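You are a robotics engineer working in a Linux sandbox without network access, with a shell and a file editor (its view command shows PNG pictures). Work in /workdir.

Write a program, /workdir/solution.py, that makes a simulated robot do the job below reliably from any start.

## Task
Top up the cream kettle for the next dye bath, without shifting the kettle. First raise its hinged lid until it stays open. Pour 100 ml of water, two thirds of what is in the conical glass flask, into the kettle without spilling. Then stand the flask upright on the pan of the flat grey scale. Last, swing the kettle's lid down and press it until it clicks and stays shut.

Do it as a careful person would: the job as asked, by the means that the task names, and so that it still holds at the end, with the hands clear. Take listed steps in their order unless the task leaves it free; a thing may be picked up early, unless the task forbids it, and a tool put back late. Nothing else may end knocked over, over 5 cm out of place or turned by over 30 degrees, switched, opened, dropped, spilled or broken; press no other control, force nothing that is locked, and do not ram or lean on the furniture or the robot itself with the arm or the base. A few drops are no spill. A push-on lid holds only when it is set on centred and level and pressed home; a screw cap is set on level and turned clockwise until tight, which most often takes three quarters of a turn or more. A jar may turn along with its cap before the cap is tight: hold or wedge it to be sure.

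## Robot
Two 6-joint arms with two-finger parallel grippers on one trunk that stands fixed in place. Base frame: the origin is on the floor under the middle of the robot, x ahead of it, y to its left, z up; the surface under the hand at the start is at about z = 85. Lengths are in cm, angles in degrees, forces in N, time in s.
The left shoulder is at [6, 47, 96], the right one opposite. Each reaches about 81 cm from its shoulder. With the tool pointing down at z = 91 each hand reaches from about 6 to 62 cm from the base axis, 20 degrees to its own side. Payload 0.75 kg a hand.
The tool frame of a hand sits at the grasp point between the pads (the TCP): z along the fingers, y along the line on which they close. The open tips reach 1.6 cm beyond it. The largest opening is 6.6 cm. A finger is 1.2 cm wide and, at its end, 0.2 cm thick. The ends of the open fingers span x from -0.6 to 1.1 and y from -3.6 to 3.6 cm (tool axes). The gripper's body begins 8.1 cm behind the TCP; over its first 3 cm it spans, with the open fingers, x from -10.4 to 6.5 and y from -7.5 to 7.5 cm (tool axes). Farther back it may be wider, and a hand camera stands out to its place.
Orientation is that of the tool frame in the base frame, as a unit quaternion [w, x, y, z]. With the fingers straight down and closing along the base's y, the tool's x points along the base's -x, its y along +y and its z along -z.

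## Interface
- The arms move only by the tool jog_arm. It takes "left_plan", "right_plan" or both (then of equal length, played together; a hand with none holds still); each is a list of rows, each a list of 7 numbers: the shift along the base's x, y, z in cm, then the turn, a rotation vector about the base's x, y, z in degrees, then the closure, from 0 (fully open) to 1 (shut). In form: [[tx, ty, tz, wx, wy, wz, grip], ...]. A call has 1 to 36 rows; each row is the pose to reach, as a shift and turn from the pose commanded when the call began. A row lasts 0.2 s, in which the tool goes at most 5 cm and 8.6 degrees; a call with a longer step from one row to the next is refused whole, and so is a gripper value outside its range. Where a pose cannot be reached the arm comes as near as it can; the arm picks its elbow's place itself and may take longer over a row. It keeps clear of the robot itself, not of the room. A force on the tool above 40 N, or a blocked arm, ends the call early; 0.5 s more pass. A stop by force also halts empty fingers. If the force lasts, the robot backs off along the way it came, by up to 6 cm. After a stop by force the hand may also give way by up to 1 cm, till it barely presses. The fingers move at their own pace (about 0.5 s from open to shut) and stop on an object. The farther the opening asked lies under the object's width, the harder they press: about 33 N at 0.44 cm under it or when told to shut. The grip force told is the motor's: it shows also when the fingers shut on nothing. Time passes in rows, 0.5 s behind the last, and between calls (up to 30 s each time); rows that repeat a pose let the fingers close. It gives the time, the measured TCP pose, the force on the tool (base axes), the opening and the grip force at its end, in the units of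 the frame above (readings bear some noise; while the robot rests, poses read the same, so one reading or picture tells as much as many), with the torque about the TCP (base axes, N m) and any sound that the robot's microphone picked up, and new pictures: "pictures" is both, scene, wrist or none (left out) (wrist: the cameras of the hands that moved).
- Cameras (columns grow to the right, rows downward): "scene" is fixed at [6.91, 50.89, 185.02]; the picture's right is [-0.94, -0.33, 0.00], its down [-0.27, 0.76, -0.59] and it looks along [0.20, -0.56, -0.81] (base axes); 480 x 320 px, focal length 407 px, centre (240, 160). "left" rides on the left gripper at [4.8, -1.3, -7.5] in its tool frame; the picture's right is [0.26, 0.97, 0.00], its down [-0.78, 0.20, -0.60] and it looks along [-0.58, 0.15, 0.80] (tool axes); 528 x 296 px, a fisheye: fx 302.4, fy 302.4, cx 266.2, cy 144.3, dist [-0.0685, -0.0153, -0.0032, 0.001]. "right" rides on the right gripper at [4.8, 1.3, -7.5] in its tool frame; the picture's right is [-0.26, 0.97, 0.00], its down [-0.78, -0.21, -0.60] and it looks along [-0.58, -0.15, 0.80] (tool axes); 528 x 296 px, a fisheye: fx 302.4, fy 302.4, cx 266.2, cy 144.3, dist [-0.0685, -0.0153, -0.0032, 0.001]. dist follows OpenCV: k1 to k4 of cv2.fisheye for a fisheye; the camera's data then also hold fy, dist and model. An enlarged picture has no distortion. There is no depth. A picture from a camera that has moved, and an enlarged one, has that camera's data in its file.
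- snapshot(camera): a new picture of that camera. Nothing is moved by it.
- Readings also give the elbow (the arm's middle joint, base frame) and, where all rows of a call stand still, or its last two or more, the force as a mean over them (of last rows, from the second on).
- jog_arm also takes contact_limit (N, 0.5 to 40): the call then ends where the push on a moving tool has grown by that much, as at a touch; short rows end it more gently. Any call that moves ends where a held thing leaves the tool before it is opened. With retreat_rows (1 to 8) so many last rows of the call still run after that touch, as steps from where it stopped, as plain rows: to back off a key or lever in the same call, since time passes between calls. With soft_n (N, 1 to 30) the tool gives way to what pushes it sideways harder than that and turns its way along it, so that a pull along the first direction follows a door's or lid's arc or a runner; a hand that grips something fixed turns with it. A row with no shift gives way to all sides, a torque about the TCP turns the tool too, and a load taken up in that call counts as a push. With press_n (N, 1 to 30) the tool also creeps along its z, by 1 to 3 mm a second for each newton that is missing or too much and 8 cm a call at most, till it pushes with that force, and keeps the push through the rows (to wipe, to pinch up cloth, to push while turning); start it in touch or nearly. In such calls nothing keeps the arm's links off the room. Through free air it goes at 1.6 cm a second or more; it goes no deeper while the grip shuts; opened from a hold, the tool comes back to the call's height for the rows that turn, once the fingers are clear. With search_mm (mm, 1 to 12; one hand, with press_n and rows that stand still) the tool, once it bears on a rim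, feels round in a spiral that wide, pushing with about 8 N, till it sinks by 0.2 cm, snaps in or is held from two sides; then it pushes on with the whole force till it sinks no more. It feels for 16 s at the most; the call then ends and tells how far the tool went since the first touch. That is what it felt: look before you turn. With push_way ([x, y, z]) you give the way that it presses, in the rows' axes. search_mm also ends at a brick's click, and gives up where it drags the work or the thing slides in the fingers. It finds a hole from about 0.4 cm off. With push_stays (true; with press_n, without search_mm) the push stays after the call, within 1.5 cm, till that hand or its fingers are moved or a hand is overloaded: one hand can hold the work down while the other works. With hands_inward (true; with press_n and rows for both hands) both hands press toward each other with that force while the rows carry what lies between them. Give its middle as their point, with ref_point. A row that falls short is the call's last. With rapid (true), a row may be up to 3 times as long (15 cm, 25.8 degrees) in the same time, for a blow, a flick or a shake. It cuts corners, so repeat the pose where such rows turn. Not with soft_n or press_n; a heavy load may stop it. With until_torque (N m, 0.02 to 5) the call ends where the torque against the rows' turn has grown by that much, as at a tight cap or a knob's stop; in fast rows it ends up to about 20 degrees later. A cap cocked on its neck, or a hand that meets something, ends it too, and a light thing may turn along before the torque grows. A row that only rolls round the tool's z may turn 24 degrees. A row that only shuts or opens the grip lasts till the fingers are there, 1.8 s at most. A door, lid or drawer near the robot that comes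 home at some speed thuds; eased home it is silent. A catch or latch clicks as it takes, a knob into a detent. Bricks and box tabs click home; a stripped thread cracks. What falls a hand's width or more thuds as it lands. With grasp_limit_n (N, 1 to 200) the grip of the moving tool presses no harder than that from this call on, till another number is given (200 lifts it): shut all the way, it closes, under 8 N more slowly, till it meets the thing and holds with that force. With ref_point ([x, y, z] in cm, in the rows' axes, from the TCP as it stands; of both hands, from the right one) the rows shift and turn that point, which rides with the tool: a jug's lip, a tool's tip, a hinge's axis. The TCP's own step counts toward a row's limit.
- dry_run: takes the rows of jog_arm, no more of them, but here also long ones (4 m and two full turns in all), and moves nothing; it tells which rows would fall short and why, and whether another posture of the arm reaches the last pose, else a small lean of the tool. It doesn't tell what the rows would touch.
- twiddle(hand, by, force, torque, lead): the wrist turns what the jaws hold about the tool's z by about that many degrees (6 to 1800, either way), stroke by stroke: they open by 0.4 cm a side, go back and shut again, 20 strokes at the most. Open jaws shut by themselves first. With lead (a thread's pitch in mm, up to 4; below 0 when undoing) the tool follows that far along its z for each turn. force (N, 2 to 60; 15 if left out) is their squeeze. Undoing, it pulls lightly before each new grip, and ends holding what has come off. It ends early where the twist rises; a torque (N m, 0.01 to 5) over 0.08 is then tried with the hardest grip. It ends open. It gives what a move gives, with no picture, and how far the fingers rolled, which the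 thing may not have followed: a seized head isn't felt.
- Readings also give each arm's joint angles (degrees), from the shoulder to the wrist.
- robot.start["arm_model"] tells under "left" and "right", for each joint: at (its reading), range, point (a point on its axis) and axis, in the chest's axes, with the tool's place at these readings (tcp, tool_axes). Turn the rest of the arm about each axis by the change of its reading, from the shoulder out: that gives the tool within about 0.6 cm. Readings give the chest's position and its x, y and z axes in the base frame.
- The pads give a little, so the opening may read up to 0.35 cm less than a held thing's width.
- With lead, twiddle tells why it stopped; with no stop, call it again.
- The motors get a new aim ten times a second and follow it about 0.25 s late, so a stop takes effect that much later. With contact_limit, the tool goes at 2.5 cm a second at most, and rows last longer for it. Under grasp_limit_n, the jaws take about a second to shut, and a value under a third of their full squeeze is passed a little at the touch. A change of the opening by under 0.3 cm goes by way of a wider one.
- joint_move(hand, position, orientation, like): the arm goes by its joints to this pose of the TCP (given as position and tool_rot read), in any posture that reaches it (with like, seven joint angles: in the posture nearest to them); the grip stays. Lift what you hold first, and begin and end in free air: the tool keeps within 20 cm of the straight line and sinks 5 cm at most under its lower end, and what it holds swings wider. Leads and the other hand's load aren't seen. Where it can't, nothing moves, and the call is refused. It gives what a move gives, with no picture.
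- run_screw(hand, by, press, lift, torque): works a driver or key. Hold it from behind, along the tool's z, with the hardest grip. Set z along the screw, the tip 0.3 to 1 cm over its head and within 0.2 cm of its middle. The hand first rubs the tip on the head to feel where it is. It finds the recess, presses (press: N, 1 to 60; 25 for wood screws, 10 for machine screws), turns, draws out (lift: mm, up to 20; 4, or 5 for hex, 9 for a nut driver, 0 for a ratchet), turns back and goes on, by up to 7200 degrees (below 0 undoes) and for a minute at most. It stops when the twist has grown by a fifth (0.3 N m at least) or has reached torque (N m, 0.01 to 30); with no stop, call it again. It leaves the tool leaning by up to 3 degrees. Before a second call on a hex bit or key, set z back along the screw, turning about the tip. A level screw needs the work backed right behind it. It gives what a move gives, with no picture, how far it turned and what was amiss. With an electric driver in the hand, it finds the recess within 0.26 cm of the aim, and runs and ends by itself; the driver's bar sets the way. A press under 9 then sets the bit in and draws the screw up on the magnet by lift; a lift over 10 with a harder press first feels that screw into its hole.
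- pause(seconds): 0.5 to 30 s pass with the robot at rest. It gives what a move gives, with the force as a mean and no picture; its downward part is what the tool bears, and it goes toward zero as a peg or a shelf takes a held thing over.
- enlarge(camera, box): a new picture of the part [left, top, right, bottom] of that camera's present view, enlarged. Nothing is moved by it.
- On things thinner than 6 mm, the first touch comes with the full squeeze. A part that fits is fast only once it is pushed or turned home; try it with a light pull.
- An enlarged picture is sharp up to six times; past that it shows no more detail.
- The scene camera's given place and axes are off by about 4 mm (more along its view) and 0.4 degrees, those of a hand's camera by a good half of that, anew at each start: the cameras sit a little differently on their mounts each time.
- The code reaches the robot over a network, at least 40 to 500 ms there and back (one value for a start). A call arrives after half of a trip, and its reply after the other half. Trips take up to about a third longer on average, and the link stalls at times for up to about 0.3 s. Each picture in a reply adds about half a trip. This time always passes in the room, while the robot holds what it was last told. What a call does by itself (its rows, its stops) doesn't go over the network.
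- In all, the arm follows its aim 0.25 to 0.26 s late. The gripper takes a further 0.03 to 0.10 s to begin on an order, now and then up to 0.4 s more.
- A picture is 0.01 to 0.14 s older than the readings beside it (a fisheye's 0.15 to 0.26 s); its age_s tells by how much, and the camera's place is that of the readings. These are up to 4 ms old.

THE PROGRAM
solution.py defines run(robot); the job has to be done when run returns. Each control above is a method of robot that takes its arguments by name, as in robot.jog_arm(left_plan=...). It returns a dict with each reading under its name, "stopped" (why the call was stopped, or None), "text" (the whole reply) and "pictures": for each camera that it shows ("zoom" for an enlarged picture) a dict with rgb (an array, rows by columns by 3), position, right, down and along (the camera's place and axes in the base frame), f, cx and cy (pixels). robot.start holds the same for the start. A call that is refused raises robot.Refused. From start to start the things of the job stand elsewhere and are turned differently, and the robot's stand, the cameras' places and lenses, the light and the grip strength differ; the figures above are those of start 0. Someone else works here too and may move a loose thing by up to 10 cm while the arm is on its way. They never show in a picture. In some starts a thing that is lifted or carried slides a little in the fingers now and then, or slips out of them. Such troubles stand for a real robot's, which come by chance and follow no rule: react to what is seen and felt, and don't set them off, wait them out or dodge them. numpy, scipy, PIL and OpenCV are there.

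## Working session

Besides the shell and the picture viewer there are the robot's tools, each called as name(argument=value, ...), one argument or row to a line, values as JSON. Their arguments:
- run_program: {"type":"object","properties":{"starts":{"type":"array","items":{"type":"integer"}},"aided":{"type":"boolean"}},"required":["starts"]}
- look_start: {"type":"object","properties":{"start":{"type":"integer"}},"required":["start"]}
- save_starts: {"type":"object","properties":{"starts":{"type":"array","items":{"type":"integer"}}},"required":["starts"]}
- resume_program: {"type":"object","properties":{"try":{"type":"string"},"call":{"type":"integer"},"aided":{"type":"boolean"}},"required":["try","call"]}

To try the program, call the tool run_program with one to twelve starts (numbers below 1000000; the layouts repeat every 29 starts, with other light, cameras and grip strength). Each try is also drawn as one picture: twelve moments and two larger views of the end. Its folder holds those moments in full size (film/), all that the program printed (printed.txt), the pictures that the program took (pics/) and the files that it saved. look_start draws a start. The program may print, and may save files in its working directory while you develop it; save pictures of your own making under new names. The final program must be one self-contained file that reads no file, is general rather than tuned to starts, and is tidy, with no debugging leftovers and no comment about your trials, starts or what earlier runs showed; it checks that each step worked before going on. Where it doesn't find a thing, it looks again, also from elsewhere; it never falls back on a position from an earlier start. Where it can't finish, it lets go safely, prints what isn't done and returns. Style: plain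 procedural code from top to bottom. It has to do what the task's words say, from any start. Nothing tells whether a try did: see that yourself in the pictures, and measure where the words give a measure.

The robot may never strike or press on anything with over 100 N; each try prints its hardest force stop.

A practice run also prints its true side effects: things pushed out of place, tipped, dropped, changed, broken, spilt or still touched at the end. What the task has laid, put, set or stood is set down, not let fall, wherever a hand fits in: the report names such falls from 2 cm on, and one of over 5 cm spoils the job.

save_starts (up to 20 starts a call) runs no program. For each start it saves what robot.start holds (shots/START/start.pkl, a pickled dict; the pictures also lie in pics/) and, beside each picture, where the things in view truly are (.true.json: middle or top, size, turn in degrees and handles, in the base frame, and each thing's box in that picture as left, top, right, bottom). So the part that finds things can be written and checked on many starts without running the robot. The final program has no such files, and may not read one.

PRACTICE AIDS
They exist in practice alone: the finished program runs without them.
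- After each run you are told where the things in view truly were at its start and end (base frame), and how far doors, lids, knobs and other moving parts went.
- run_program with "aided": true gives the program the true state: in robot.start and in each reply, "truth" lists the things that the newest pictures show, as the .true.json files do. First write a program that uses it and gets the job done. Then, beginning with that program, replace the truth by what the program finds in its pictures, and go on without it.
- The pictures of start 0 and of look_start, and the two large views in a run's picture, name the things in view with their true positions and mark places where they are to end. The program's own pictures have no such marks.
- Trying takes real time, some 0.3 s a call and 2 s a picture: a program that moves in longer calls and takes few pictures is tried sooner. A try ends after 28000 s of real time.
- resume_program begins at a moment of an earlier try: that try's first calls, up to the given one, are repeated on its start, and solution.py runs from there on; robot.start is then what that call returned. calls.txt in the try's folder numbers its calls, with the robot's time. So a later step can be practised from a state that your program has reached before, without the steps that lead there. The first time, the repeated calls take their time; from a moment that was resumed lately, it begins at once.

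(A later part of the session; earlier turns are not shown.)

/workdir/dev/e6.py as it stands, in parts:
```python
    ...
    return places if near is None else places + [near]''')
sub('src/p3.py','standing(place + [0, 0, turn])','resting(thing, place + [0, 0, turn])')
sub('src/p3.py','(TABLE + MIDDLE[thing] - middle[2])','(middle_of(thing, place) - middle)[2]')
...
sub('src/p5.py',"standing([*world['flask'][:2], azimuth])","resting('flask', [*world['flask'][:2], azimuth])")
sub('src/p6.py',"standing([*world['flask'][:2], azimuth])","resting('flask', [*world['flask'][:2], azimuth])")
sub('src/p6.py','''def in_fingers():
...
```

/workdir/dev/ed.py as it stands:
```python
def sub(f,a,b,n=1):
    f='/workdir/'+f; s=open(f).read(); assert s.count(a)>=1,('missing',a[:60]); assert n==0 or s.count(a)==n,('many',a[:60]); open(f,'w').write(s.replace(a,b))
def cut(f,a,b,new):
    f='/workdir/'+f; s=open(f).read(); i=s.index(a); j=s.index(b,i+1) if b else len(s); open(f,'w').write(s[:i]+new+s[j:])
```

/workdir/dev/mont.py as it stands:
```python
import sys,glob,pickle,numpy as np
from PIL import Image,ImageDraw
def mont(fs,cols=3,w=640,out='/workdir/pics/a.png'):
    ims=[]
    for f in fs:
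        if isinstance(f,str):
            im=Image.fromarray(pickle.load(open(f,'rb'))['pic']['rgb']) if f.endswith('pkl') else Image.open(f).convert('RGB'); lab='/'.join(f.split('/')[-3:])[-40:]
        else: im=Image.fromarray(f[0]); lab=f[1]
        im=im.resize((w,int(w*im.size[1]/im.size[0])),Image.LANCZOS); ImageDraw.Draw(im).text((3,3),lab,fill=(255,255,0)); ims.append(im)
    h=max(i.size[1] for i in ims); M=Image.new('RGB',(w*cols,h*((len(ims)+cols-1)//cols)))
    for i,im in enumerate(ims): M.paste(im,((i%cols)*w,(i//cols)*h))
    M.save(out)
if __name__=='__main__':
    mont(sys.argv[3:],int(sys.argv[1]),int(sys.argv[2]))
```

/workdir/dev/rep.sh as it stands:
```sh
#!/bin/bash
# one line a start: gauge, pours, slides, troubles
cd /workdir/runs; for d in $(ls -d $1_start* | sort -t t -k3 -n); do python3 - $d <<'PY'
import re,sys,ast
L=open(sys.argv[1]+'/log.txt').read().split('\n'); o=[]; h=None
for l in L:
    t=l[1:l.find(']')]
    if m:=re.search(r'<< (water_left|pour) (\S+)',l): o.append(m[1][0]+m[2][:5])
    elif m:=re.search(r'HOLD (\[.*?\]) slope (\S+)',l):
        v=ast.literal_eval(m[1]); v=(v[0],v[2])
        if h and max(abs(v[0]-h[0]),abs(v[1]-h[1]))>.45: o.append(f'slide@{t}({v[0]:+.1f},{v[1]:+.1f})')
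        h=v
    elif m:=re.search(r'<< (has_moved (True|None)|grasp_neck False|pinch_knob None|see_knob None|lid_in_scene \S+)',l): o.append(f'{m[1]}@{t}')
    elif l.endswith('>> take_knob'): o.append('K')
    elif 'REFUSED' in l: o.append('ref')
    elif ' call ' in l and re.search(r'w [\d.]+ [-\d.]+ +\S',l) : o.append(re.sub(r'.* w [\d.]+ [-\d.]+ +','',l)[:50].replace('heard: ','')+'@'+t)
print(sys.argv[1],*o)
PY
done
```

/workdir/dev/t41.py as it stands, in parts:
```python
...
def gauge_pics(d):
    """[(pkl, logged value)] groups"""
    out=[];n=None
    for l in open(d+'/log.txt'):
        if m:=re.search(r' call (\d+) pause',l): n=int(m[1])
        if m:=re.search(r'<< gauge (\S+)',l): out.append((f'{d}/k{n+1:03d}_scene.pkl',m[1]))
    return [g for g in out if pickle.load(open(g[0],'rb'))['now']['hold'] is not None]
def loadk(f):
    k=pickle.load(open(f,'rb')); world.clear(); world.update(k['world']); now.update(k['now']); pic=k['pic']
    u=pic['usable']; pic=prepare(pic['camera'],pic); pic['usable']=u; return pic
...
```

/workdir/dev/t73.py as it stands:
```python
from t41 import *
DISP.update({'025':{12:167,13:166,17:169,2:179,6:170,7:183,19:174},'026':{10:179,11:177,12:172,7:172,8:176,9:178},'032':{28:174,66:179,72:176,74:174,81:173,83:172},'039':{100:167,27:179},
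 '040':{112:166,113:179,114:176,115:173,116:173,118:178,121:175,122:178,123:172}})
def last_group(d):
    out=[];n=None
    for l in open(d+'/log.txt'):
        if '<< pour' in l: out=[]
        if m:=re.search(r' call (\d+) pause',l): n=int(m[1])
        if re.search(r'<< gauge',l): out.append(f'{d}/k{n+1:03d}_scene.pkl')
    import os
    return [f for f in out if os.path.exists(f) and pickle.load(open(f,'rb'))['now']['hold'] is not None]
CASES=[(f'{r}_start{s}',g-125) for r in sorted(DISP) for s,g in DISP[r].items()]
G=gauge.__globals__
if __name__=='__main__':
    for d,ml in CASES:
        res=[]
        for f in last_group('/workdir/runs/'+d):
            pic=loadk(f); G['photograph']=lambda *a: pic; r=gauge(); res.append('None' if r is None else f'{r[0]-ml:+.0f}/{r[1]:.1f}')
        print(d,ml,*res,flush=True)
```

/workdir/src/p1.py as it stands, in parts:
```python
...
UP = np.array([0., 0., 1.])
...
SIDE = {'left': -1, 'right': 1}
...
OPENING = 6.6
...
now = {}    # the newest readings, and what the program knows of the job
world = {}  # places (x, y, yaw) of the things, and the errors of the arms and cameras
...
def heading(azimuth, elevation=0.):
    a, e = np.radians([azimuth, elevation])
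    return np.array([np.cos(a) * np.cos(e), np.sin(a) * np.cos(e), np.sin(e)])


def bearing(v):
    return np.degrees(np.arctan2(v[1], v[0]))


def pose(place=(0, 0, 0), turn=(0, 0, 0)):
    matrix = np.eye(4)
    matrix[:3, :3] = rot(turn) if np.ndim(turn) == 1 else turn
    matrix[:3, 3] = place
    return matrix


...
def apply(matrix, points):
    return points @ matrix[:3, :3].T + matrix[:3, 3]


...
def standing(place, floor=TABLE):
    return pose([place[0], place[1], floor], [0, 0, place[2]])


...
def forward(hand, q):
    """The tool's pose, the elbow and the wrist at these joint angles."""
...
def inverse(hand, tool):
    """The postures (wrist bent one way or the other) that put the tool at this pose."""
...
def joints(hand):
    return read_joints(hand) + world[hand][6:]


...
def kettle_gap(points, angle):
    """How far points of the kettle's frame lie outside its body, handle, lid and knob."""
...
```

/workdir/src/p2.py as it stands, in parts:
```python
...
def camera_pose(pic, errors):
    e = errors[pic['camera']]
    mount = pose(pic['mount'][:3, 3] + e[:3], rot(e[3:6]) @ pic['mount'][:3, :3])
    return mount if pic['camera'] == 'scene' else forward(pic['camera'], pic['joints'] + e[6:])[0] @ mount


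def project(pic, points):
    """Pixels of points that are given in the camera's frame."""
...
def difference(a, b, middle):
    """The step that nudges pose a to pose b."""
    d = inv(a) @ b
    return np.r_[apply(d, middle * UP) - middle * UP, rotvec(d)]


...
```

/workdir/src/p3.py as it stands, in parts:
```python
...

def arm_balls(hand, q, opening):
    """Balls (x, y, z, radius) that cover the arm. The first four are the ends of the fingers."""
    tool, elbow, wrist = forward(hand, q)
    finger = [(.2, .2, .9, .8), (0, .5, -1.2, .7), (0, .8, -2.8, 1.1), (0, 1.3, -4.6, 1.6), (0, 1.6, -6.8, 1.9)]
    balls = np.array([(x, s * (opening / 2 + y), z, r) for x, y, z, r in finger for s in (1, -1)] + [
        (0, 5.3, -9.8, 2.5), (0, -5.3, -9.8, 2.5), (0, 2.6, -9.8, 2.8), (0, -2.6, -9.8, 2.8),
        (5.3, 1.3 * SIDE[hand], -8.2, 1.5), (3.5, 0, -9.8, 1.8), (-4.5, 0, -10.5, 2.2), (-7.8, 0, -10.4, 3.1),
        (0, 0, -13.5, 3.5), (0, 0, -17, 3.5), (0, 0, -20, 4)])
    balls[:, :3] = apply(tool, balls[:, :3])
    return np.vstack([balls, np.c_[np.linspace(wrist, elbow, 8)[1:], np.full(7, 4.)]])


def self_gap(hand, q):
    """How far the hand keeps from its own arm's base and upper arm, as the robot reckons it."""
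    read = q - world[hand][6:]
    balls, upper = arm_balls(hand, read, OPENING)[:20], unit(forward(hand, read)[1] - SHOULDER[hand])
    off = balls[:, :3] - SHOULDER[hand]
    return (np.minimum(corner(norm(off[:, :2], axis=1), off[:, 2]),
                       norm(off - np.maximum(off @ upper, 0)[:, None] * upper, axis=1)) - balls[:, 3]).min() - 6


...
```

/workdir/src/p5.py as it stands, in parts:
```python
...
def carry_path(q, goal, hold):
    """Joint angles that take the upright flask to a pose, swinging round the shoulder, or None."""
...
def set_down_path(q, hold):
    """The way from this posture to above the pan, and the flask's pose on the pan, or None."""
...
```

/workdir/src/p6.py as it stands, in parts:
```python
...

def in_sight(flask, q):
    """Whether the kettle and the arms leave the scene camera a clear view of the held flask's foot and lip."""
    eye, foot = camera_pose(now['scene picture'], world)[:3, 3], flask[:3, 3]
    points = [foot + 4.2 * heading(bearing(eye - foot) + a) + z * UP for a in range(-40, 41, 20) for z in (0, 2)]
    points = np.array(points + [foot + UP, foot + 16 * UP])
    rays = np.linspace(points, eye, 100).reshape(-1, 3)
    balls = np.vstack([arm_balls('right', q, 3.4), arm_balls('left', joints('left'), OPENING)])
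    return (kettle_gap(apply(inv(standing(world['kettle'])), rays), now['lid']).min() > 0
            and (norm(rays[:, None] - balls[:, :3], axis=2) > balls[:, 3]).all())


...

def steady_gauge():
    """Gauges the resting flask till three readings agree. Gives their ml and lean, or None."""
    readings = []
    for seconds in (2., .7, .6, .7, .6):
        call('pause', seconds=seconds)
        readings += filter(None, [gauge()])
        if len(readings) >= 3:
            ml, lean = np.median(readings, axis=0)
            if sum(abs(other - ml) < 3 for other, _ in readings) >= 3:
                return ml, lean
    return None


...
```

run_program(
  starts=[112,117,120,122],
  aided=true,
)

```text
start 112: the program ran to its end; ended at 190 s after 165 calls; force stops 0; side effects: none; picture: runs/041_start112/film.png
truly, at the start (base frame, cm): kettle lid middle [36.8, 13.7, 104.9], turned to -0.0 degrees (shut 0.0, open 82.0); conical flask middle [38.3, -30.5, 92.2], turned -25.0 degrees; kettle middle [39.6, 13.5, 94.8], turned -3.0 degrees; yarn scale pan top [50.8, -15.0, 86.8], turned -90.0 degrees; wad of wool waste middle [34.5, -50.5, 85.7], turned 10.0 degrees; wad of wool waste middle [40.0, -53.5, 85.7], turned -40.0 degrees; wad of wool waste middle [46.0, -51.5, 85.7], turned -90.0 degrees; yarn scale tare button middle [40.4, -20.5, 86.9], slid to -0.0 (shut 0.0, open 0.2); empty paper tube middle [55.0, -64.0, 86.4], turned 90.0 degrees; lint roller middle [65.2, -34.9, 87.6], turned 0.0 degrees
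truly, at the end (base frame, cm): kettle lid middle [36.8, 13.7, 104.9], turned to -0.0 degrees (shut 0.0, open 82.0); conical flask middle [51.0, -14.7, 94.0], turned -16.0 degrees; kettle middle [39.6, 13.5, 94.8], turned -3.0 degrees; yarn scale pan top [50.8, -15.0, 86.8], turned -90.0 degrees; wad of wool waste middle [34.5, -50.5, 85.7], turned 10.0 degrees; wad of wool waste middle [40.0, -53.5, 85.7], turned -40.0 degrees; wad of wool waste middle [46.0, -51.5, 85.7], turned -90.0 degrees
truly, parts that move: kettle lid turns from 0 (shut) to 82 (open) degrees: -0 at the start, -0 to 82 on the way, -0 at the end; yarn scale tare button slides from 0 (shut) to 2 (open) mm: -0 at the start, -0 to -0 on the way, -0 at the end; kettle switch turns from 0 (shut) to 14 (open) degrees: -0 at the start, -0 to -0 on the way, 0 at the end; lint roller drum turns from 0 (shut) to 360 (open) degrees: -0 at the start, -0 to -0 on the way, -0 at the end; stapler arm turns from 0 (shut) to 9 (open) degrees: -0 at the start, -0 to -0 on the way, -0 at the end
Done: about 97 ml poured, the flask on the scale, the lid shut.

start 117: the program ran to its end; ended at 242 s after 202 calls; force stops 0; side effects: none; picture: runs/041_start117/film.png
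truly, at the start (base frame, cm): kettle lid middle [34.9, 8.8, 104.9], turned to -0.0 degrees (shut 0.0, open 82.0); conical flask middle [32.0, -39.9, 92.2], turned 145.0 degrees; kettle middle [37.7, 8.4, 94.8], turned -7.0 degrees; yarn scale pan top [45.8, -20.0, 86.8], turned -90.0 degrees; wad of wool waste middle [29.5, -55.5, 85.7], turned 10.0 degrees; wad of wool waste middle [35.0, -58.5, 85.7], turned -40.0 degrees; wad of wool waste middle [41.0, -56.5, 85.7], turned -90.0 degrees; yarn scale tare button middle [35.4, -25.5, 86.9], slid to -0.0 (shut 0.0, open 0.2); lint roller middle [60.2, -39.9, 87.6], turned 0.0 degrees; rust yarn cop middle [53.5, 67.5, 87.6], turned 83.0 degrees; empty paper tube middle [50.0, -69.0, 86.4], turned 90.0 degrees; yarn scale middle [44.0, -20.0, 85.9], turned -90.0 degrees
truly, at the end (base frame, cm): kettle lid middle [34.9, 8.9, 104.9], turned to -0.0 degrees (shut 0.0, open 82.0); conical flask middle [45.9, -19.9, 94.0], turned 142.0 degrees; kettle middle [37.7, 8.5, 94.8], turned -7.0 degrees; yarn scale pan top [45.8, -20.0, 86.8], turned -90.0 degrees; wad of wool waste middle [29.5, -55.5, 85.7], turned 10.0 degrees; wad of wool waste middle [35.0, -58.5, 85.7], turned -40.0 degrees; wad of wool waste middle [41.0, -56.5, 85.7], turned -90.0 degrees; lint roller middle [60.2, -39.9, 87.6], turned 0.0 degrees; yarn scale tare button middle [35.4, -25.5, 86.9], slid to -0.0 (shut 0.0, open 0.2)
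truly, parts that move: kettle lid turns from 0 (shut) to 82 (open) degrees: -0 at the start, -0 to 81.8 on the way, -0 at the end; yarn scale tare button slides from 0 (shut) to 2 (open) mm: -0 at the start, -0 to -0 on the way, -0 at the end; kettle switch turns from 0 (shut) to 14 (open) degrees: -0 at the start, -0 to -0 on the way, 0 at the end; lint roller drum turns from 0 (shut) to 360 (open) degrees: -0 at the start, -0 to -0 on the way, -0 at the end; stapler arm turns from 0 (shut) to 9 (open) degrees: -0 at the start, -0 to -0 on the way, -0 at the end
Done: about 100 ml poured, the flask on the scale, the lid shut.

start 120: the program ran to its end; ended at 245 s after 222 calls; force stops 0; side effects: none; picture: runs/041_start120/film.png
truly, at the start (base frame, cm): kettle lid middle [30.3, 2.6, 104.9], turned to -0.0 degrees (shut 0.0, open 82.0); conical flask middle [40.2, -38.2, 92.2], turned 59.0 degrees; kettle middle [33.1, 2.6, 94.8], turned -1.0 degrees; yarn scale pan top [45.8, -20.0, 86.8], turned -90.0 degrees; wad of wool waste middle [29.5, -55.5, 85.7], turned 10.0 degrees; wad of wool waste middle [35.0, -58.5, 85.7], turned -40.0 degrees; wad of wool waste middle [41.0, -56.5, 85.7], turned -90.0 degrees; yarn scale tare button middle [35.4, -25.5, 86.9], slid to -0.0 (shut 0.0, open 0.2); lint roller middle [60.2, -39.9, 87.6], turned 0.0 degrees; empty paper tube middle [50.0, -69.0, 86.4], turned 90.0 degrees; rust yarn cop middle [53.5, 67.5, 87.6], turned 83.0 degrees; yarn scale middle [44.0, -20.0, 85.9], turned -90.0 degrees
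truly, at the end (base frame, cm): kettle lid middle [30.4, 2.6, 104.9], turned to -0.0 degrees (shut 0.0, open 82.0); conical flask middle [45.7, -19.6, 94.0], turned 95.0 degrees; kettle middle [33.2, 2.6, 94.8], turned 0.0 degrees; yarn scale pan top [45.8, -20.0, 86.8], turned -90.0 degrees; wad of wool waste middle [29.5, -55.5, 85.7], turned 10.0 degrees; wad of wool waste middle [41.0, -56.5, 85.7], turned -90.0 degrees; wad of wool waste middle [35.0, -58.5, 85.7], turned -40.0 degrees; lint roller middle [60.2, -39.9, 87.6], turned 0.0 degrees; yarn scale tare button middle [35.4, -25.5, 86.9], slid to -0.0 (shut 0.0, open 0.2)
truly, parts that move: kettle lid turns from 0 (shut) to 82 (open) degrees: -0 at the start, -0 to 81.9 on the way, -0 at the end; yarn scale tare button slides from 0 (shut) to 2 (open) mm: -0 at the start, -0 to -0 on the way, -0 at the end; kettle switch turns from 0 (shut) to 14 (open) degrees: -0 at the start, -0 to -0 on the way, 0 at the end; lint roller drum turns from 0 (shut) to 360 (open) degrees: -0 at the start, -0 to -0 on the way, -0 at the end; stapler arm turns from 0 (shut) to 9 (open) degrees: -0 at the start, -0 to -0 on the way, -0 at the end
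The water in the flask cannot be seen: the amount goes by the tilt alone.
Done: about 96 ml poured, the flask on the scale, the lid shut.

start 122: the program ran to its end; ended at 272 s after 173 calls; force stops 0; side effects: none; picture: runs/041_start122/film.png
truly, at the start (base frame, cm): kettle lid middle [32.3, 5.7, 104.9], turned to -0.0 degrees (shut 0.0, open 82.0); conical flask middle [25.8, -25.2, 92.2], turned 74.0 degrees; kettle middle [35.1, 6.0, 94.8], turned 8.0 degrees; yarn scale pan top [45.8, -15.0, 86.8], turned -90.0 degrees; wad of wool waste middle [29.5, -50.5, 85.7], turned 10.0 degrees; wad of wool waste middle [35.0, -53.5, 85.7], turned -40.0 degrees; wad of wool waste middle [41.0, -51.5, 85.7], turned -90.0 degrees; empty paper tube middle [50.0, -64.0, 86.4], turned 90.0 degrees; yarn scale tare button middle [35.4, -20.5, 86.9], slid to -0.0 (shut 0.0, open 0.2); lint roller middle [60.2, -34.9, 87.6], turned 0.0 degrees; threaded madder yarn cop middle [70.0, -59.0, 101.8], turned -90.0 degrees; rust yarn cop middle [53.5, 72.5, 87.6], turned 83.0 degrees
truly, at the end (base frame, cm): kettle lid middle [32.3, 5.7, 104.9], turned to -0.0 degrees (shut 0.0, open 82.0); conical flask middle [46.1, -15.1, 94.0], turned 64.0 degrees; kettle middle [35.1, 6.0, 94.8], turned 8.0 degrees; yarn scale pan top [45.8, -15.0, 86.8], turned -90.0 degrees; wad of wool waste middle [29.5, -50.5, 85.7], turned 10.0 degrees; wad of wool waste middle [35.0, -53.5, 85.7], turned -40.0 degrees; wad of wool waste middle [41.0, -51.5, 85.7], turned -90.0 degrees; threaded madder yarn cop middle [70.0, -59.0, 101.8], turned -90.0 degrees; empty paper tube middle [50.0, -64.0, 86.4], turned 90.0 degrees; lint roller middle [60.2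, -34.9, 87.6], turned 0.0 degrees
truly, parts that move: kettle lid turns from 0 (shut) to 82 (open) degrees: -0 at the start, -0 to 82 on the way, -0 at the end; yarn scale tare button slides from 0 (shut) to 2 (open) mm: -0 at the start, -0 to -0 on the way, -0 at the end; kettle switch turns from 0 (shut) to 14 (open) degrees: -0 at the start, -0 to -0 on the way, 0 at the end; lint roller drum turns from 0 (shut) to 360 (open) degrees: -0 at the start, -0 to -0 on the way, -0 at the end; stapler arm turns from 0 (shut) to 9 (open) degrees: -0 at the start, -0 to -0 on the way, -0 at the end
Done: about 102 ml poured, the flask on the scale, the lid shut.
```

```bash
cd /workdir; dev/rep.sh 041; grep -E "<< gauge|<< water|<< pour|HOLD" runs/041_start120/log.txt | sed -E 's/F \[[^]]*\]//; s/\{.*flask/ flask/; s/, .scale.*//' | cut -c1-130 | awk '/<< pour/{p=1} p'; cd dev; python3 disp.py 041; cp ../pics/a.png ../pics/b.png; python3 - <<'E'
from t73 import *
from mont import mont
g=last_group('/workdir/runs/041_start120'); print(len(g)); mont(g[::5],2,720)
E
```

```text
041_start112 K has_moved True@6.7 ref p92.57 w53.18 K ref click@183.1
041_start117 K ref p92.54 slide@125.5(-0.8,-0.6) w61.17 slide@145.5(-1.0,+0.4) slide@155.8(-0.7,-0.3) p94.21 w49.83 slide@197.7(-1.3,+0.5) K ref click@235.0
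041_start120 K ref has_moved None@68.5 grasp_neck False@101.3 p92.27 slide@147.3(-0.5,+0.6) wNone has_moved True@214.7 K click@238.1
041_start122 K ref p92.49 w47.89 K ref click@259.4
[147.3] << pour 92.27 [0.53, 0.48, 0.3, 0.25, 0.36, 0.23, 0.45, 0.43, 0.39, 0.22, 0.26, 0.2, 0.39, 0.32, 0.41]  flask': [21.4, -12
[147.3] HOLD [-0.5, -0.0, 0.64, 0.0, 0.0, 0.0] slope 19.46 pose [21.88, -12.28, 109.47] 1.52
[156.7] << gauge [32.5, 1.59]   flask': [46.0, -19.8, 99.1, 1.0]
[158.4] << gauge [32.19, 1.6]   flask': [46.0, -19.7, 99.1, 1.0]
[159.9] << gauge None   flask': [46.0, -19.7, 99.1, 1.0]
[161.6] << gauge [10.0, 1.19]   flask': [46.1, -19.7, 99.1, 1.0]
[163.1] << gauge [30.01, 1.59]   flask': [46.1, -19.7, 99.2, 1.0]
[166.8] << gauge [10.0, -0.33]   flask': [45.9, -19.6, 99.1, 1.0]
[168.5] << gauge [10.0, -0.3]   flask': [45.9, -19.6, 99.0, 1.0]
[170.1] << gauge [10.0, -0.35]   flask': [45.9, -19.6, 99.0, 1.0]
[174.4] << gauge [10.0, -0.27]   flask': [45.9, -23.8, 99.1, 1.0]
[176.1] << gauge [10.0, -0.3]   flask': [45.9, -23.8, 99.1, 1.0]
[177.6] << gauge [10.0, -0.28]   flask': [45.9, -23.8, 99.1, 1.0]
[182.4] << gauge None   flask': [46.1, -21.8, 105.0, 1.0]
[184.1] << gauge None   flask': [46.1, -21.8, 105.1, 1.0]
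[185.7] << gauge None   flask': [46.1, -21.8, 105.2, 1.0]
[187.3] << gauge None   flask': [46.1, -21.8, 105.2, 1.0]
[188.9] << gauge None   flask': [46.1, -21.8, 105.3, 2.0]
[193.7] << gauge None   flask': [51.2, -22.6, 100.2, 1.0]
[195.3] << gauge None   flask': [51.2, -22.6, 100.3, 1.0]
[197.0] << gauge None   flask': [51.3, -22.6, 100.3, 1.0]
[198.8] << gauge None   flask': [51.3, -22.6, 100.3, 1.0]
[200.5] << gauge None   flask': [51.3, -22.6, 100.3, 1.0]
[200.5] << water_left None   flask': [51.3, -22.6, 100.3, 1.0]
[200.5] HOLD [-0.51, -0.0, 0.61, 0.0, 0.0, 0.0] slope 18.82 pose [51.68, -22.93, 100.27] 0.98
[203.5] HOLD [-0.46, -0.0, 0.51, 0.0, 0.0, 0.0] slope 19.1 pose [46.27, -19.89, 98.74] 0.53
21
```

View /workdir/pics/b.png

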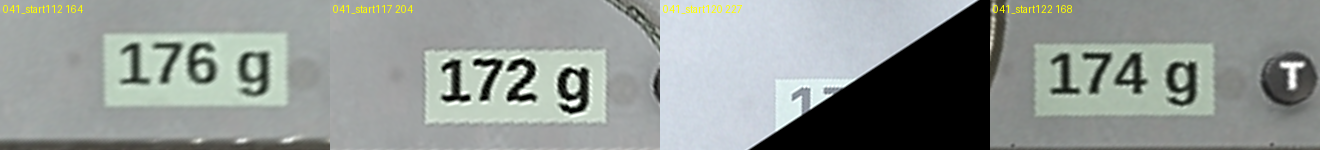

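View /workdir/pics/a.png

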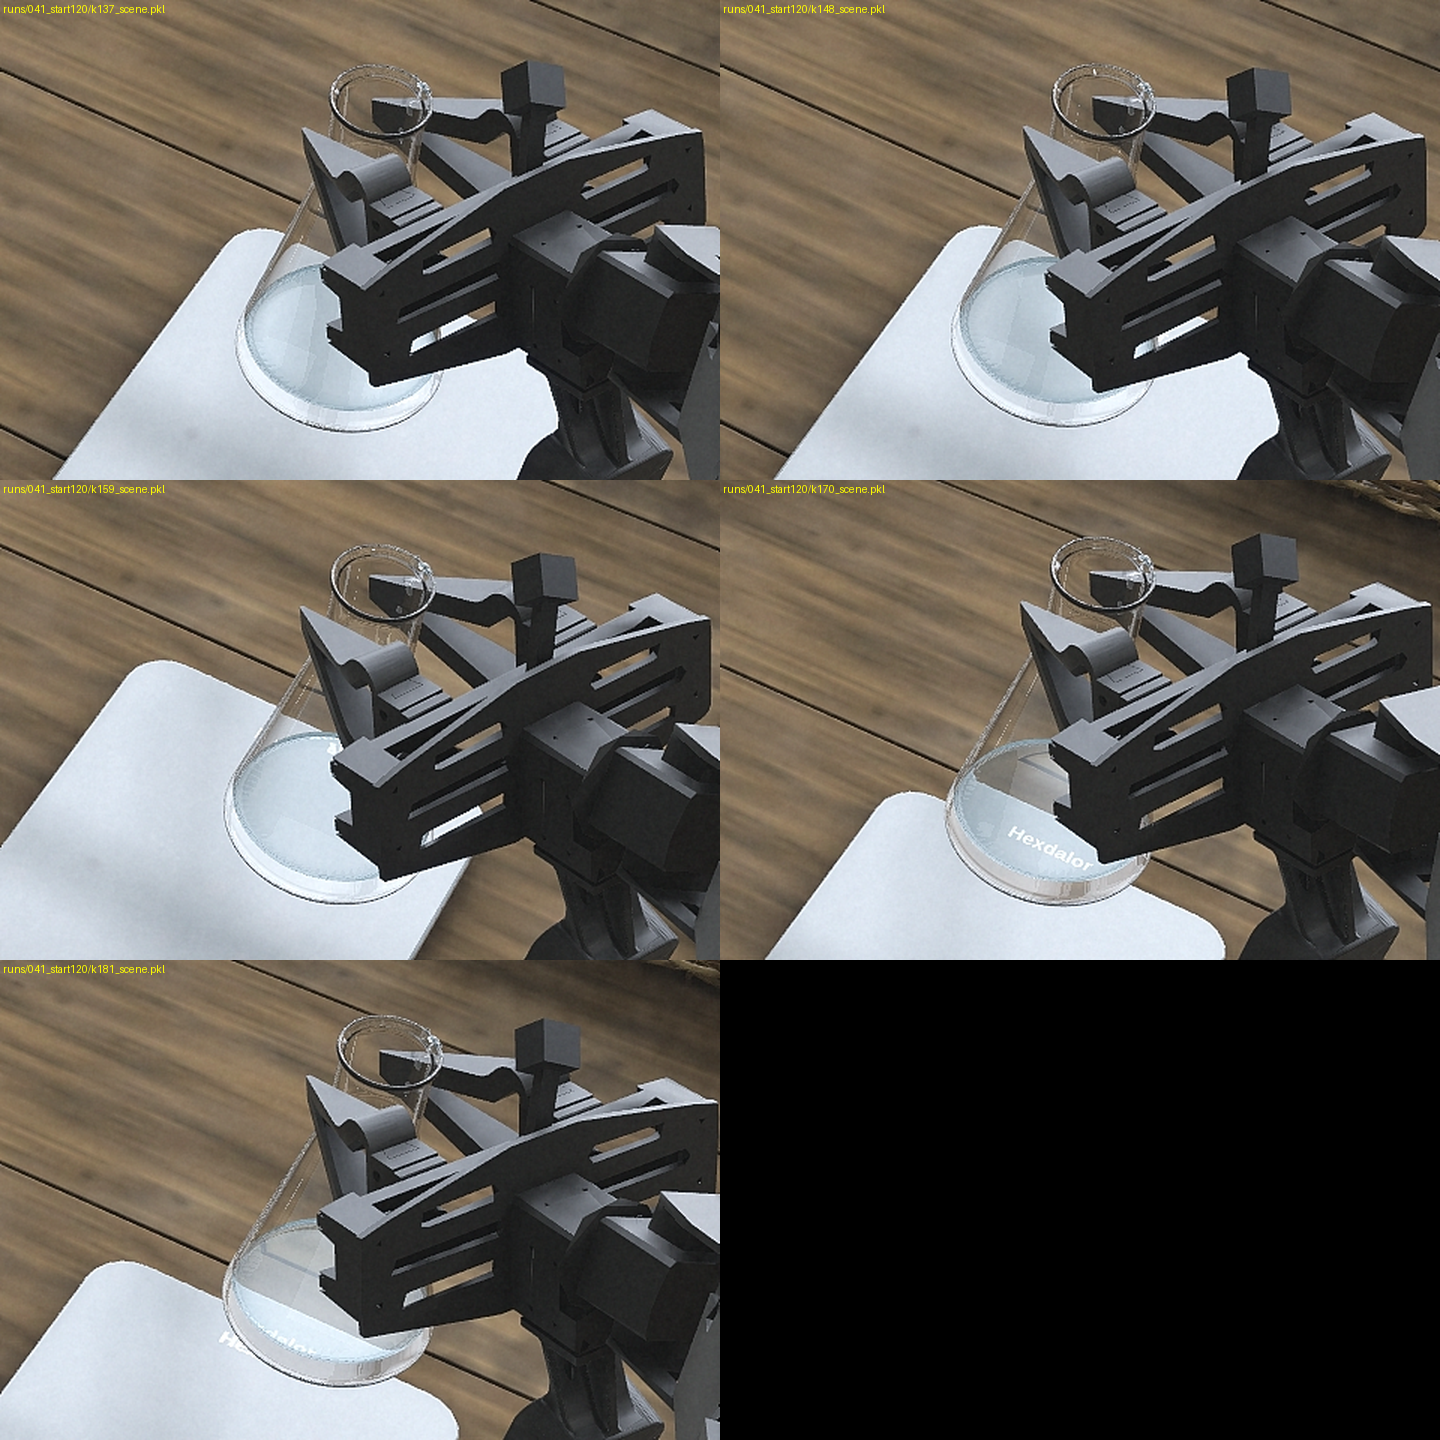

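```bash
cd /workdir/dev; cat > e7.py <<'E'
from ed import *
cut('src/p6.py','def in_sight(flask, q):','def steady_gauge','''def in_sight(flask, q, arc):
    """Whether the kettle and the arms let the scene camera see the held flask's lip and so wide an arc of its foot."""
    eye, foot = camera_pose(now['scene picture'], world)[:3, 3], flask[:3, 3]
    points = [foot + 4.2 * heading(bearing(eye - foot) + a) + z * UP for a in range(-arc, arc + 1, 20) for z in (0, 2)]
    rays = np.linspace(points + [foot + UP, foot + 16 * UP], eye, 100).reshape(-1, 3)
    balls = np.vstack([arm_balls('right', q, 3.4), arm_balls('left', joints('left'), OPENING)])
    return (kettle_gap(apply(inv(standing(world['kettle'])), rays), now['lid']).min() > 0
            and (norm(rays[:, None] - balls[:, :3], axis=2) > balls[:, 3]).all())


def show_flask(goal):
    """Yields ways to places over the plain pan where the scene camera sees the held flask, each with its pose."""
    shifts = (0, 0, 5), (0, -4, 5), (0, -2, 11), (5, -3, 6), (-5, -3, 6), (-10, -3, 6), (-15, 0, 8)
    for arc, shift in itertools.product((100, 40), shifts):
        for turn in sorted(range(-80, 81, 4), key=abs):
            flask = pose(shift) @ goal @ pose(turn=turn * UP)
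            seen = any(in_sight(flask, q, arc) for q in inverse('right', flask @ now['hold']))
            path = seen and carry_path(joints('right'), flask, now['hold'])
            if path and path[-1][3] * joints('right')[3] > 0:
                yield path, flask
                break


''')
E
python3 e7.py; cat > t80.py <<'E'
from t73 import *
import time
for r in sorted(glob.glob('/workdir/runs/04[01]_start*')+glob.glob('/workdir/runs/032_start*')+glob.glob('/workdir/runs/027_start*')):
    try: f=gauge_pics(r)[0][0]
    except Exception: continue
    pic=loadk(f); now['scene picture']=pic
    q0=joints('right'); down=set_down_path(q0,now['hold'])
    if not down: print(r,'no way'); continue
    oj=G['joints']; G['joints']=lambda h: down[0][-1] if h=='right' else oj(h)
    t=time.time(); V=list(itertools.islice(show_flask(down[1]),4)); t=time.time()-t
    print(r[14:],[(np.round(difference(down[1],v[1],0)[[2,5]]).astype(int).tolist(),int(in_sight(v[1],v[0][-1],100)),int(in_sight(v[1],v[0][-1],180)),round(v[0][-1][2])) for v in V],f'{t:.1f}s',flush=True)
    G['joints']=oj
E
python3 t80.py
```

```text
027_start14 [([5, 0], 1, 1, 103), ([5, 0], 1, 1, 110), ([11, 0], 1, 1, 100), ([6, 0], 1, 1, 99)] 0.0s
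027_start18 [([5, 0], 1, 1, 91), ([5, 0], 1, 1, 94), ([11, 0], 1, 1, 86), ([6, 0], 1, 1, 80)] 0.0s
027_start20 [([5, 0], 1, 1, 91), ([5, 0], 1, 1, 94), ([11, 0], 1, 1, 87), ([6, 0], 1, 1, 79)] 0.0s
027_start21 [([5, -8], 1, 0, 69), ([5, -4], 1, 0, 68), ([11, -8], 1, 1, 65), ([6, -8], 1, 0, 53)] 0.2s
027_start22 [([5, 0], 1, 0, 109), ([5, 0], 1, 0, 114), ([11, 0], 1, 0, 105), ([6, 0], 1, 0, 104)] 0.0s
027_start23 [([5, 0], 1, 1, 101), ([5, 0], 1, 1, 104), ([11, 0], 1, 1, 96), ([6, 0], 1, 1, 91)] 0.0s
027_start24 [([5, 0], 1, 1, 96), ([5, 0], 1, 1, 103), ([11, 0], 1, 1, 93), ([6, 0], 1, 1, 93)] 0.0s
027_start25 [([5, 0], 1, 1, 90), ([5, 0], 1, 1, 93), ([11, 0], 1, 1, 85), ([6, 0], 1, 1, 79)] 0.0s
027_start26 [([5, 0], 1, 0, 100), ([5, 0], 1, 0, 107), ([11, 0], 1, 0, 97), ([6, 0], 1, 0, 97)] 0.0s
027_start27 [([5, 0], 1, 0, 84), ([5, 0], 1, 0, 89), ([11, 0], 1, 0, 79), ([6, 0], 1, 0, 75)] 0.0s
027_start28 [([5, -44], 0, 0, 112), ([6, -32], 0, 0, 117), ([6, -28], 0, 0, 124), ([8, -24], 0, 0, 124)] 4.6s
032_start28 [([5, -8], 0, 0, 112), ([6, 0], 0, 0, 117), ([6, 4], 0, 0, 124), ([8, 12], 0, 0, 124)] 5.3s
032_start60 [([5, 20], 1, 0, 84), ([5, 20], 1, 0, 92), ([11, 20], 1, 1, 82), ([6, 20], 1, 0, 80)] 0.6s
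032_start66 [([5, 0], 1, 0, 107), ([5, 0], 1, 0, 109), ([11, 0], 1, 1, 101), ([6, 0], 1, 0, 97)] 0.0s
032_start72 [([5, 0], 1, 1, 105), ([5, 0], 1, 1, 111), ([11, 0], 1, 1, 102), ([6, -4], 1, 1, 100)] 0.0s
032_start74 [([5, 0], 1, 1, 82), ([5, 0], 1, 1, 91), ([11, 0], 1, 1, 81), ([6, 0], 1, 1, 81)] 0.0s
032_start81 [([5, 0], 1, 1, 101), ([5, 0], 1, 1, 104), ([11, 0], 1, 1, 96), ([6, 0], 1, 1, 91)] 0.0s
032_start83 [([5, 0], 1, 1, 92), ([5, 0], 1, 1, 96), ([11, 0], 1, 1, 88), ([6, 0], 1, 1, 82)] 0.0s
040_start112 [([5, 0], 1, 1, 90), ([5, 0], 1, 1, 94), ([11, 0], 1, 1, 85), ([6, 0], 1, 1, 80)] 0.0s
040_start113 [([5, 0], 1, 0, 101), ([5, 0], 1, 0, 108), ([11, 0], 1, 0, 98), ([6, 0], 1, 0, 97)] 0.0s
040_start114 [([5, 0], 1, 1, 74), ([5, 0], 1, 1, 78), ([11, 0], 1, 1, 69), ([6, 0], 1, 1, 61)] 0.0s
040_start115 [([5, 0], 1, 1, 100), ([5, 0], 1, 1, 104), ([11, 0], 1, 1, 95), ([6, 0], 1, 1, 91)] 0.0s
040_start116 [([5, 0], 1, 1, 30), ([5, 0], 1, 1, 39), ([11, 0], 1, 1, 20), ([6, -12], 1, 1, 28)] 0.0s
040_start117 [([5, 0], 1, 1, 102), ([5, 0], 1, 1, 105), ([11, 0], 1, 1, 97), ([6, 0], 1, 1, 92)] 0.0s
040_start118 [([5, 0], 1, 1, 80), ([5, 0], 1, 1, 89), ([11, 0], 1, 1, 79), ([6, 0], 1, 1, 76)] 0.0s
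040_start119 [([5, 0], 1, 0, 98), ([5, 0], 1, 0, 105), ([11, 0], 1, 0, 95), ([6, 0], 1, 0, 95)] 0.0s
040_start121 [([5, 0], 1, 1, 96), ([5, 0], 1, 1, 99), ([11, 0], 1, 1, 91), ([6, 0], 1, 1, 85)] 0.0s
040_start122 [([5, 0], 1, 1, 95), ([11, 0], 1, 1, 87), ([6, 0], 1, 1, 81), ([6, 0], 1, 1, 104)] 0.1s
040_start123 [([5, 0], 1, 1, 94), ([5, 0], 1, 1, 102), ([11, 0], 1, 1, 92), ([6, 0], 1, 1, 92)] 0.0s
041_start112 [([5, 0], 1, 1, 91), ([5, 0], 1, 1, 94), ([11, 0], 1, 1, 86), ([6, 0], 1, 1, 80)] 0.0s
041_start117 [([5, 0], 1, 1, 102), ([5, 0], 1, 1, 104), ([11, 0], 1, 1, 96), ([6, 0], 1, 1, 92)] 0.0s
041_start120 [([5, 8], 1, 1, 91), ([5, 4], 1, 0, 96), ([11, 4], 1, 1, 89), ([6, 0], 1, 0, 85)] 0.1s
041_start122 [([5, 0], 1, 1, 94), ([11, 0], 1, 1, 87), ([6, 0], 1, 1, 80), ([6, 0], 1, 1, 104)] 0.1s
```

```bash
cd /workdir/dev; cat > t81.py <<'E'
from t73 import *
out=[]
for f in ('041_start120/k137_scene','032_start28/'+gauge_pics('/workdir/runs/032_start28')[-1][0].split('/')[-1][:-4],'040_start122/k121_scene','040_start120/k077_scene'):
    pic=loadk(f'/workdir/runs/{f}.pkl'); im=cv2.resize(pic['rgb'],None,fx=1.6,fy=1.6,interpolation=cv2.INTER_CUBIC); im=np.uint8(255*(im/255)**.6)
    balls=arm_balls('right',joints('right'),now['right_gripper_width']); at=apply(inv(camera_pose(pic,world)),balls[:,:3])
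    for uv,r in zip(project(pic,at)*1.6,1.6*balls[:,3]*pic['f']/at[:,2]): cv2.circle(im,uv.astype(int).tolist(),int(r),(255,0,0),1)
    out.append(im); print(joints('right').round())
cv2.imwrite('/workdir/pics/a.png',np.vstack([np.hstack(out[:2]),np.hstack(out[2:])])[...,::-1])
E
python3 t81.py
```

```text
[ 19.  16. 106.  96.  41.  65.]
[ 31.   9. 112. 137.  13.  39.]
[ 21.  15. 105.  98.  38.  65.]
[ 26. -46. 126.   6.  44. 118.]
```

View /workdir/pics/a.png

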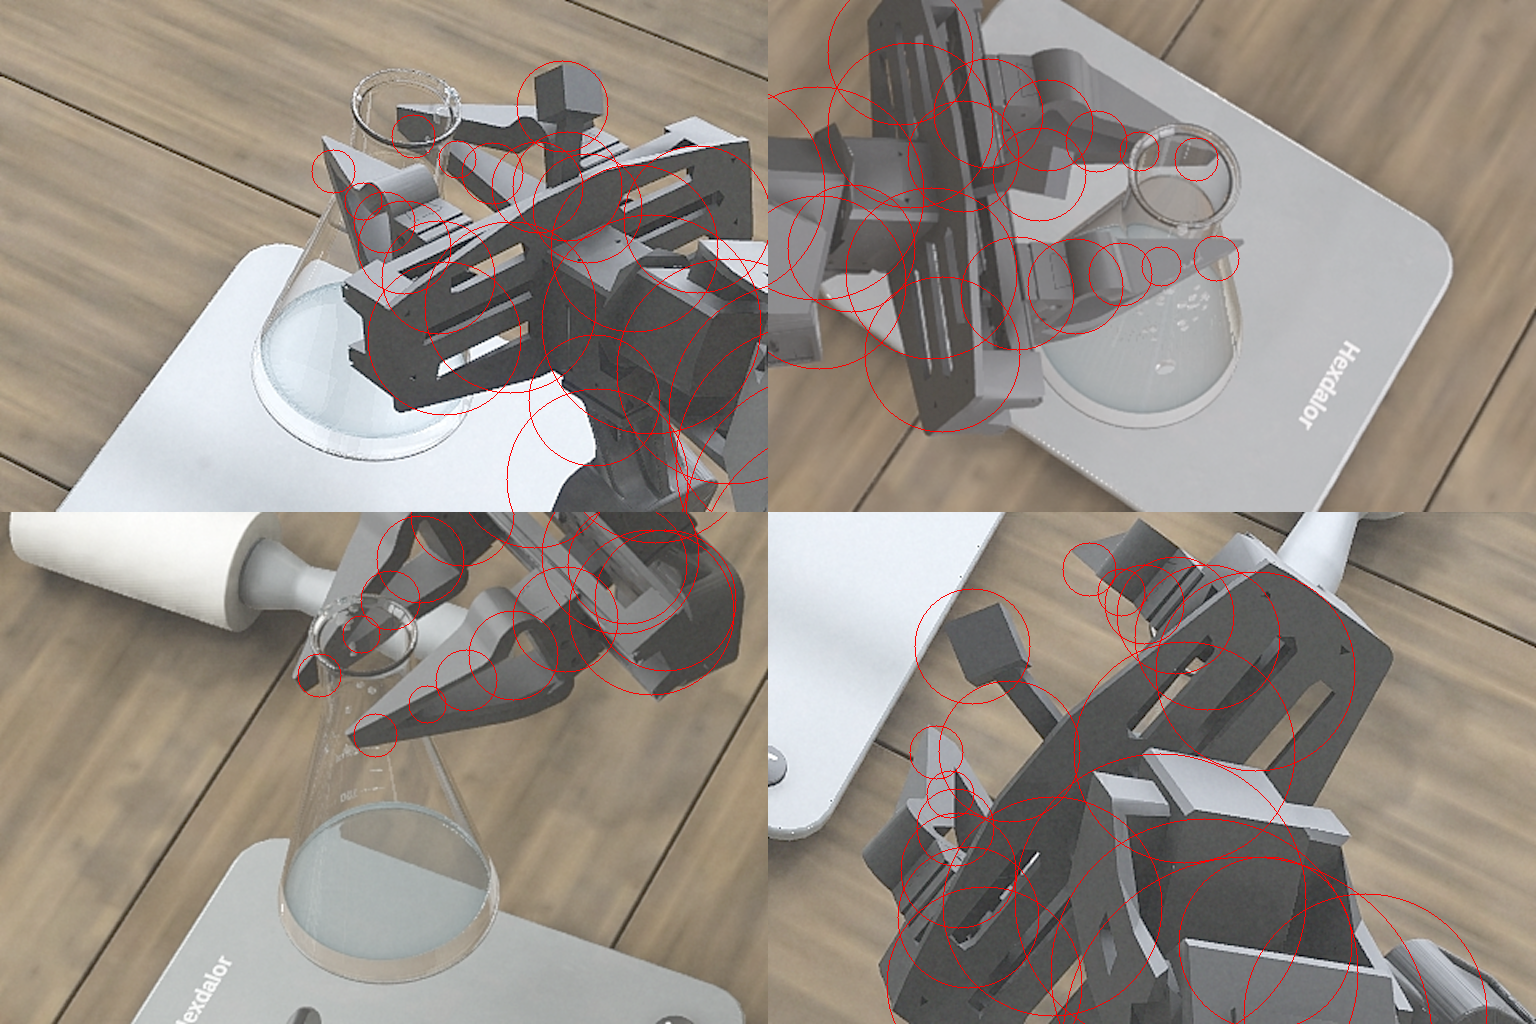

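```bash
cd /workdir/dev; cat > e8.py <<'E'
from ed import *
cut('src/p3.py','def arm_balls(hand, q, opening):','def self_gap','''def arm_balls(hand, q, opening):
    """Balls (x, y, z, radius) that cover the arm: from the ends of the fingers over the gripper to the elbow."""
    tool, elbow, wrist = forward(hand, q)
    finger = [(.2, .2, .9, .8), (0, .5, -1.2, .7), (0, .8, -2.8, 1.1), (0, 1.3, -4.6, 1.6), (0, 1.6, -6.8, 1.9)]
    balls = np.array([(x, s * (opening / 2 + y), z, r) for x, y, z, r in finger for s in (1, -1)] + [
        (0, 5.3, -9.8, 2.5), (0, -5.3, -9.8, 2.5), (0, 2.6, -9.8, 2.8), (0, -2.6, -9.8, 2.8),
        (5.3, 1.3 * SIDE[hand], -8.2, 1.5), (3.5, 0, -9.8, 1.8), (-4.5, 0, -10.5, 2.2), (-7.8, 0, -10.4, 3.1),
        (0, 0, -13.5, 3.5), (0, 0, -17, 3.5), (0, 0, -20, 4),
        *itertools.product((-1.4, 1.4), (-6.9, 6.9), (-8.7, -10.6), [.8])])
    balls[:, :3] = apply(tool, balls[:, :3])
    return np.vstack([balls, np.c_[np.linspace(wrist, elbow, 8)[1:], np.full(7, 4.)]])


''')
E
python3 e8.py; python3 t81.py; cat t63.py
```

```text
[ 19.  16. 106.  96.  41.  65.]
[ 31.   9. 112. 137.  13.  39.]
[ 21.  15. 105.  98.  38.  65.]
[ 26. -46. 126.   6.  44. 118.]
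# plan, then re-plan with a slid hold and a slightly different kettle
from t33 import *
import glob
if sys.argv[1]=='old':
    exec(open('/tmp/src_old/p5.py').read())
def elbow(hold,r):
    if not r: return 0
    cost,style,q1,way=r
    tipp=trace('right',way[-1],[pouring(style,t)@hold for t in range(2,98,10)],strict=False)
    return round(min(p[2] for p in tipp+way)) if tipp else -1
for s in range(int(sys.argv[2]),int(sys.argv[3])):
  for seed in range(int(sys.argv[4]),int(sys.argv[5])):
    r=np.random.default_rng([s,seed]); reset(); world.update(truth_places(json.load(open(f'/workdir/shots/{s}/pics/000_scene.true.json'))['things']))
    world['kettle']=world['kettle']+r.normal(0,[.3,.3,1]); world['flask']=world['flask']+r.normal(0,[.3,.3,0]); now['lid']=82.
    for h in SIDE: world[h][6:]=r.normal(0,[1,1,1,2.5,1.5,1.5])
    t=time.process_time(); P=flask_plan(); t=time.process_time()-t
    if not P: print(s,seed,'FAIL'); continue
    hold,q=P[-2:]; F=forward('right',q)[0]@pose([0,0,6]); q1=trace('right',q,[F,pose(LIFT*UP)@F])[-1]; del world['flask']
    o=[]
    for sd in (.25,.25,.8,.8):
        h=pose(r.normal(0,[sd,0,sd]))@hold; R=pour_plan([q1],h); o.append(f'{R[0] if R else 99:.1f}/{elbow(h,R)}')
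    print(s,seed,'slope',round(np.degrees(np.arcsin(-hold[2,2]))),'cost',round(P[0],1) if len(P)==3 else '-','q',q1[3:].round().astype(int).tolist(),*o,'t',round(t),flush=True)
```

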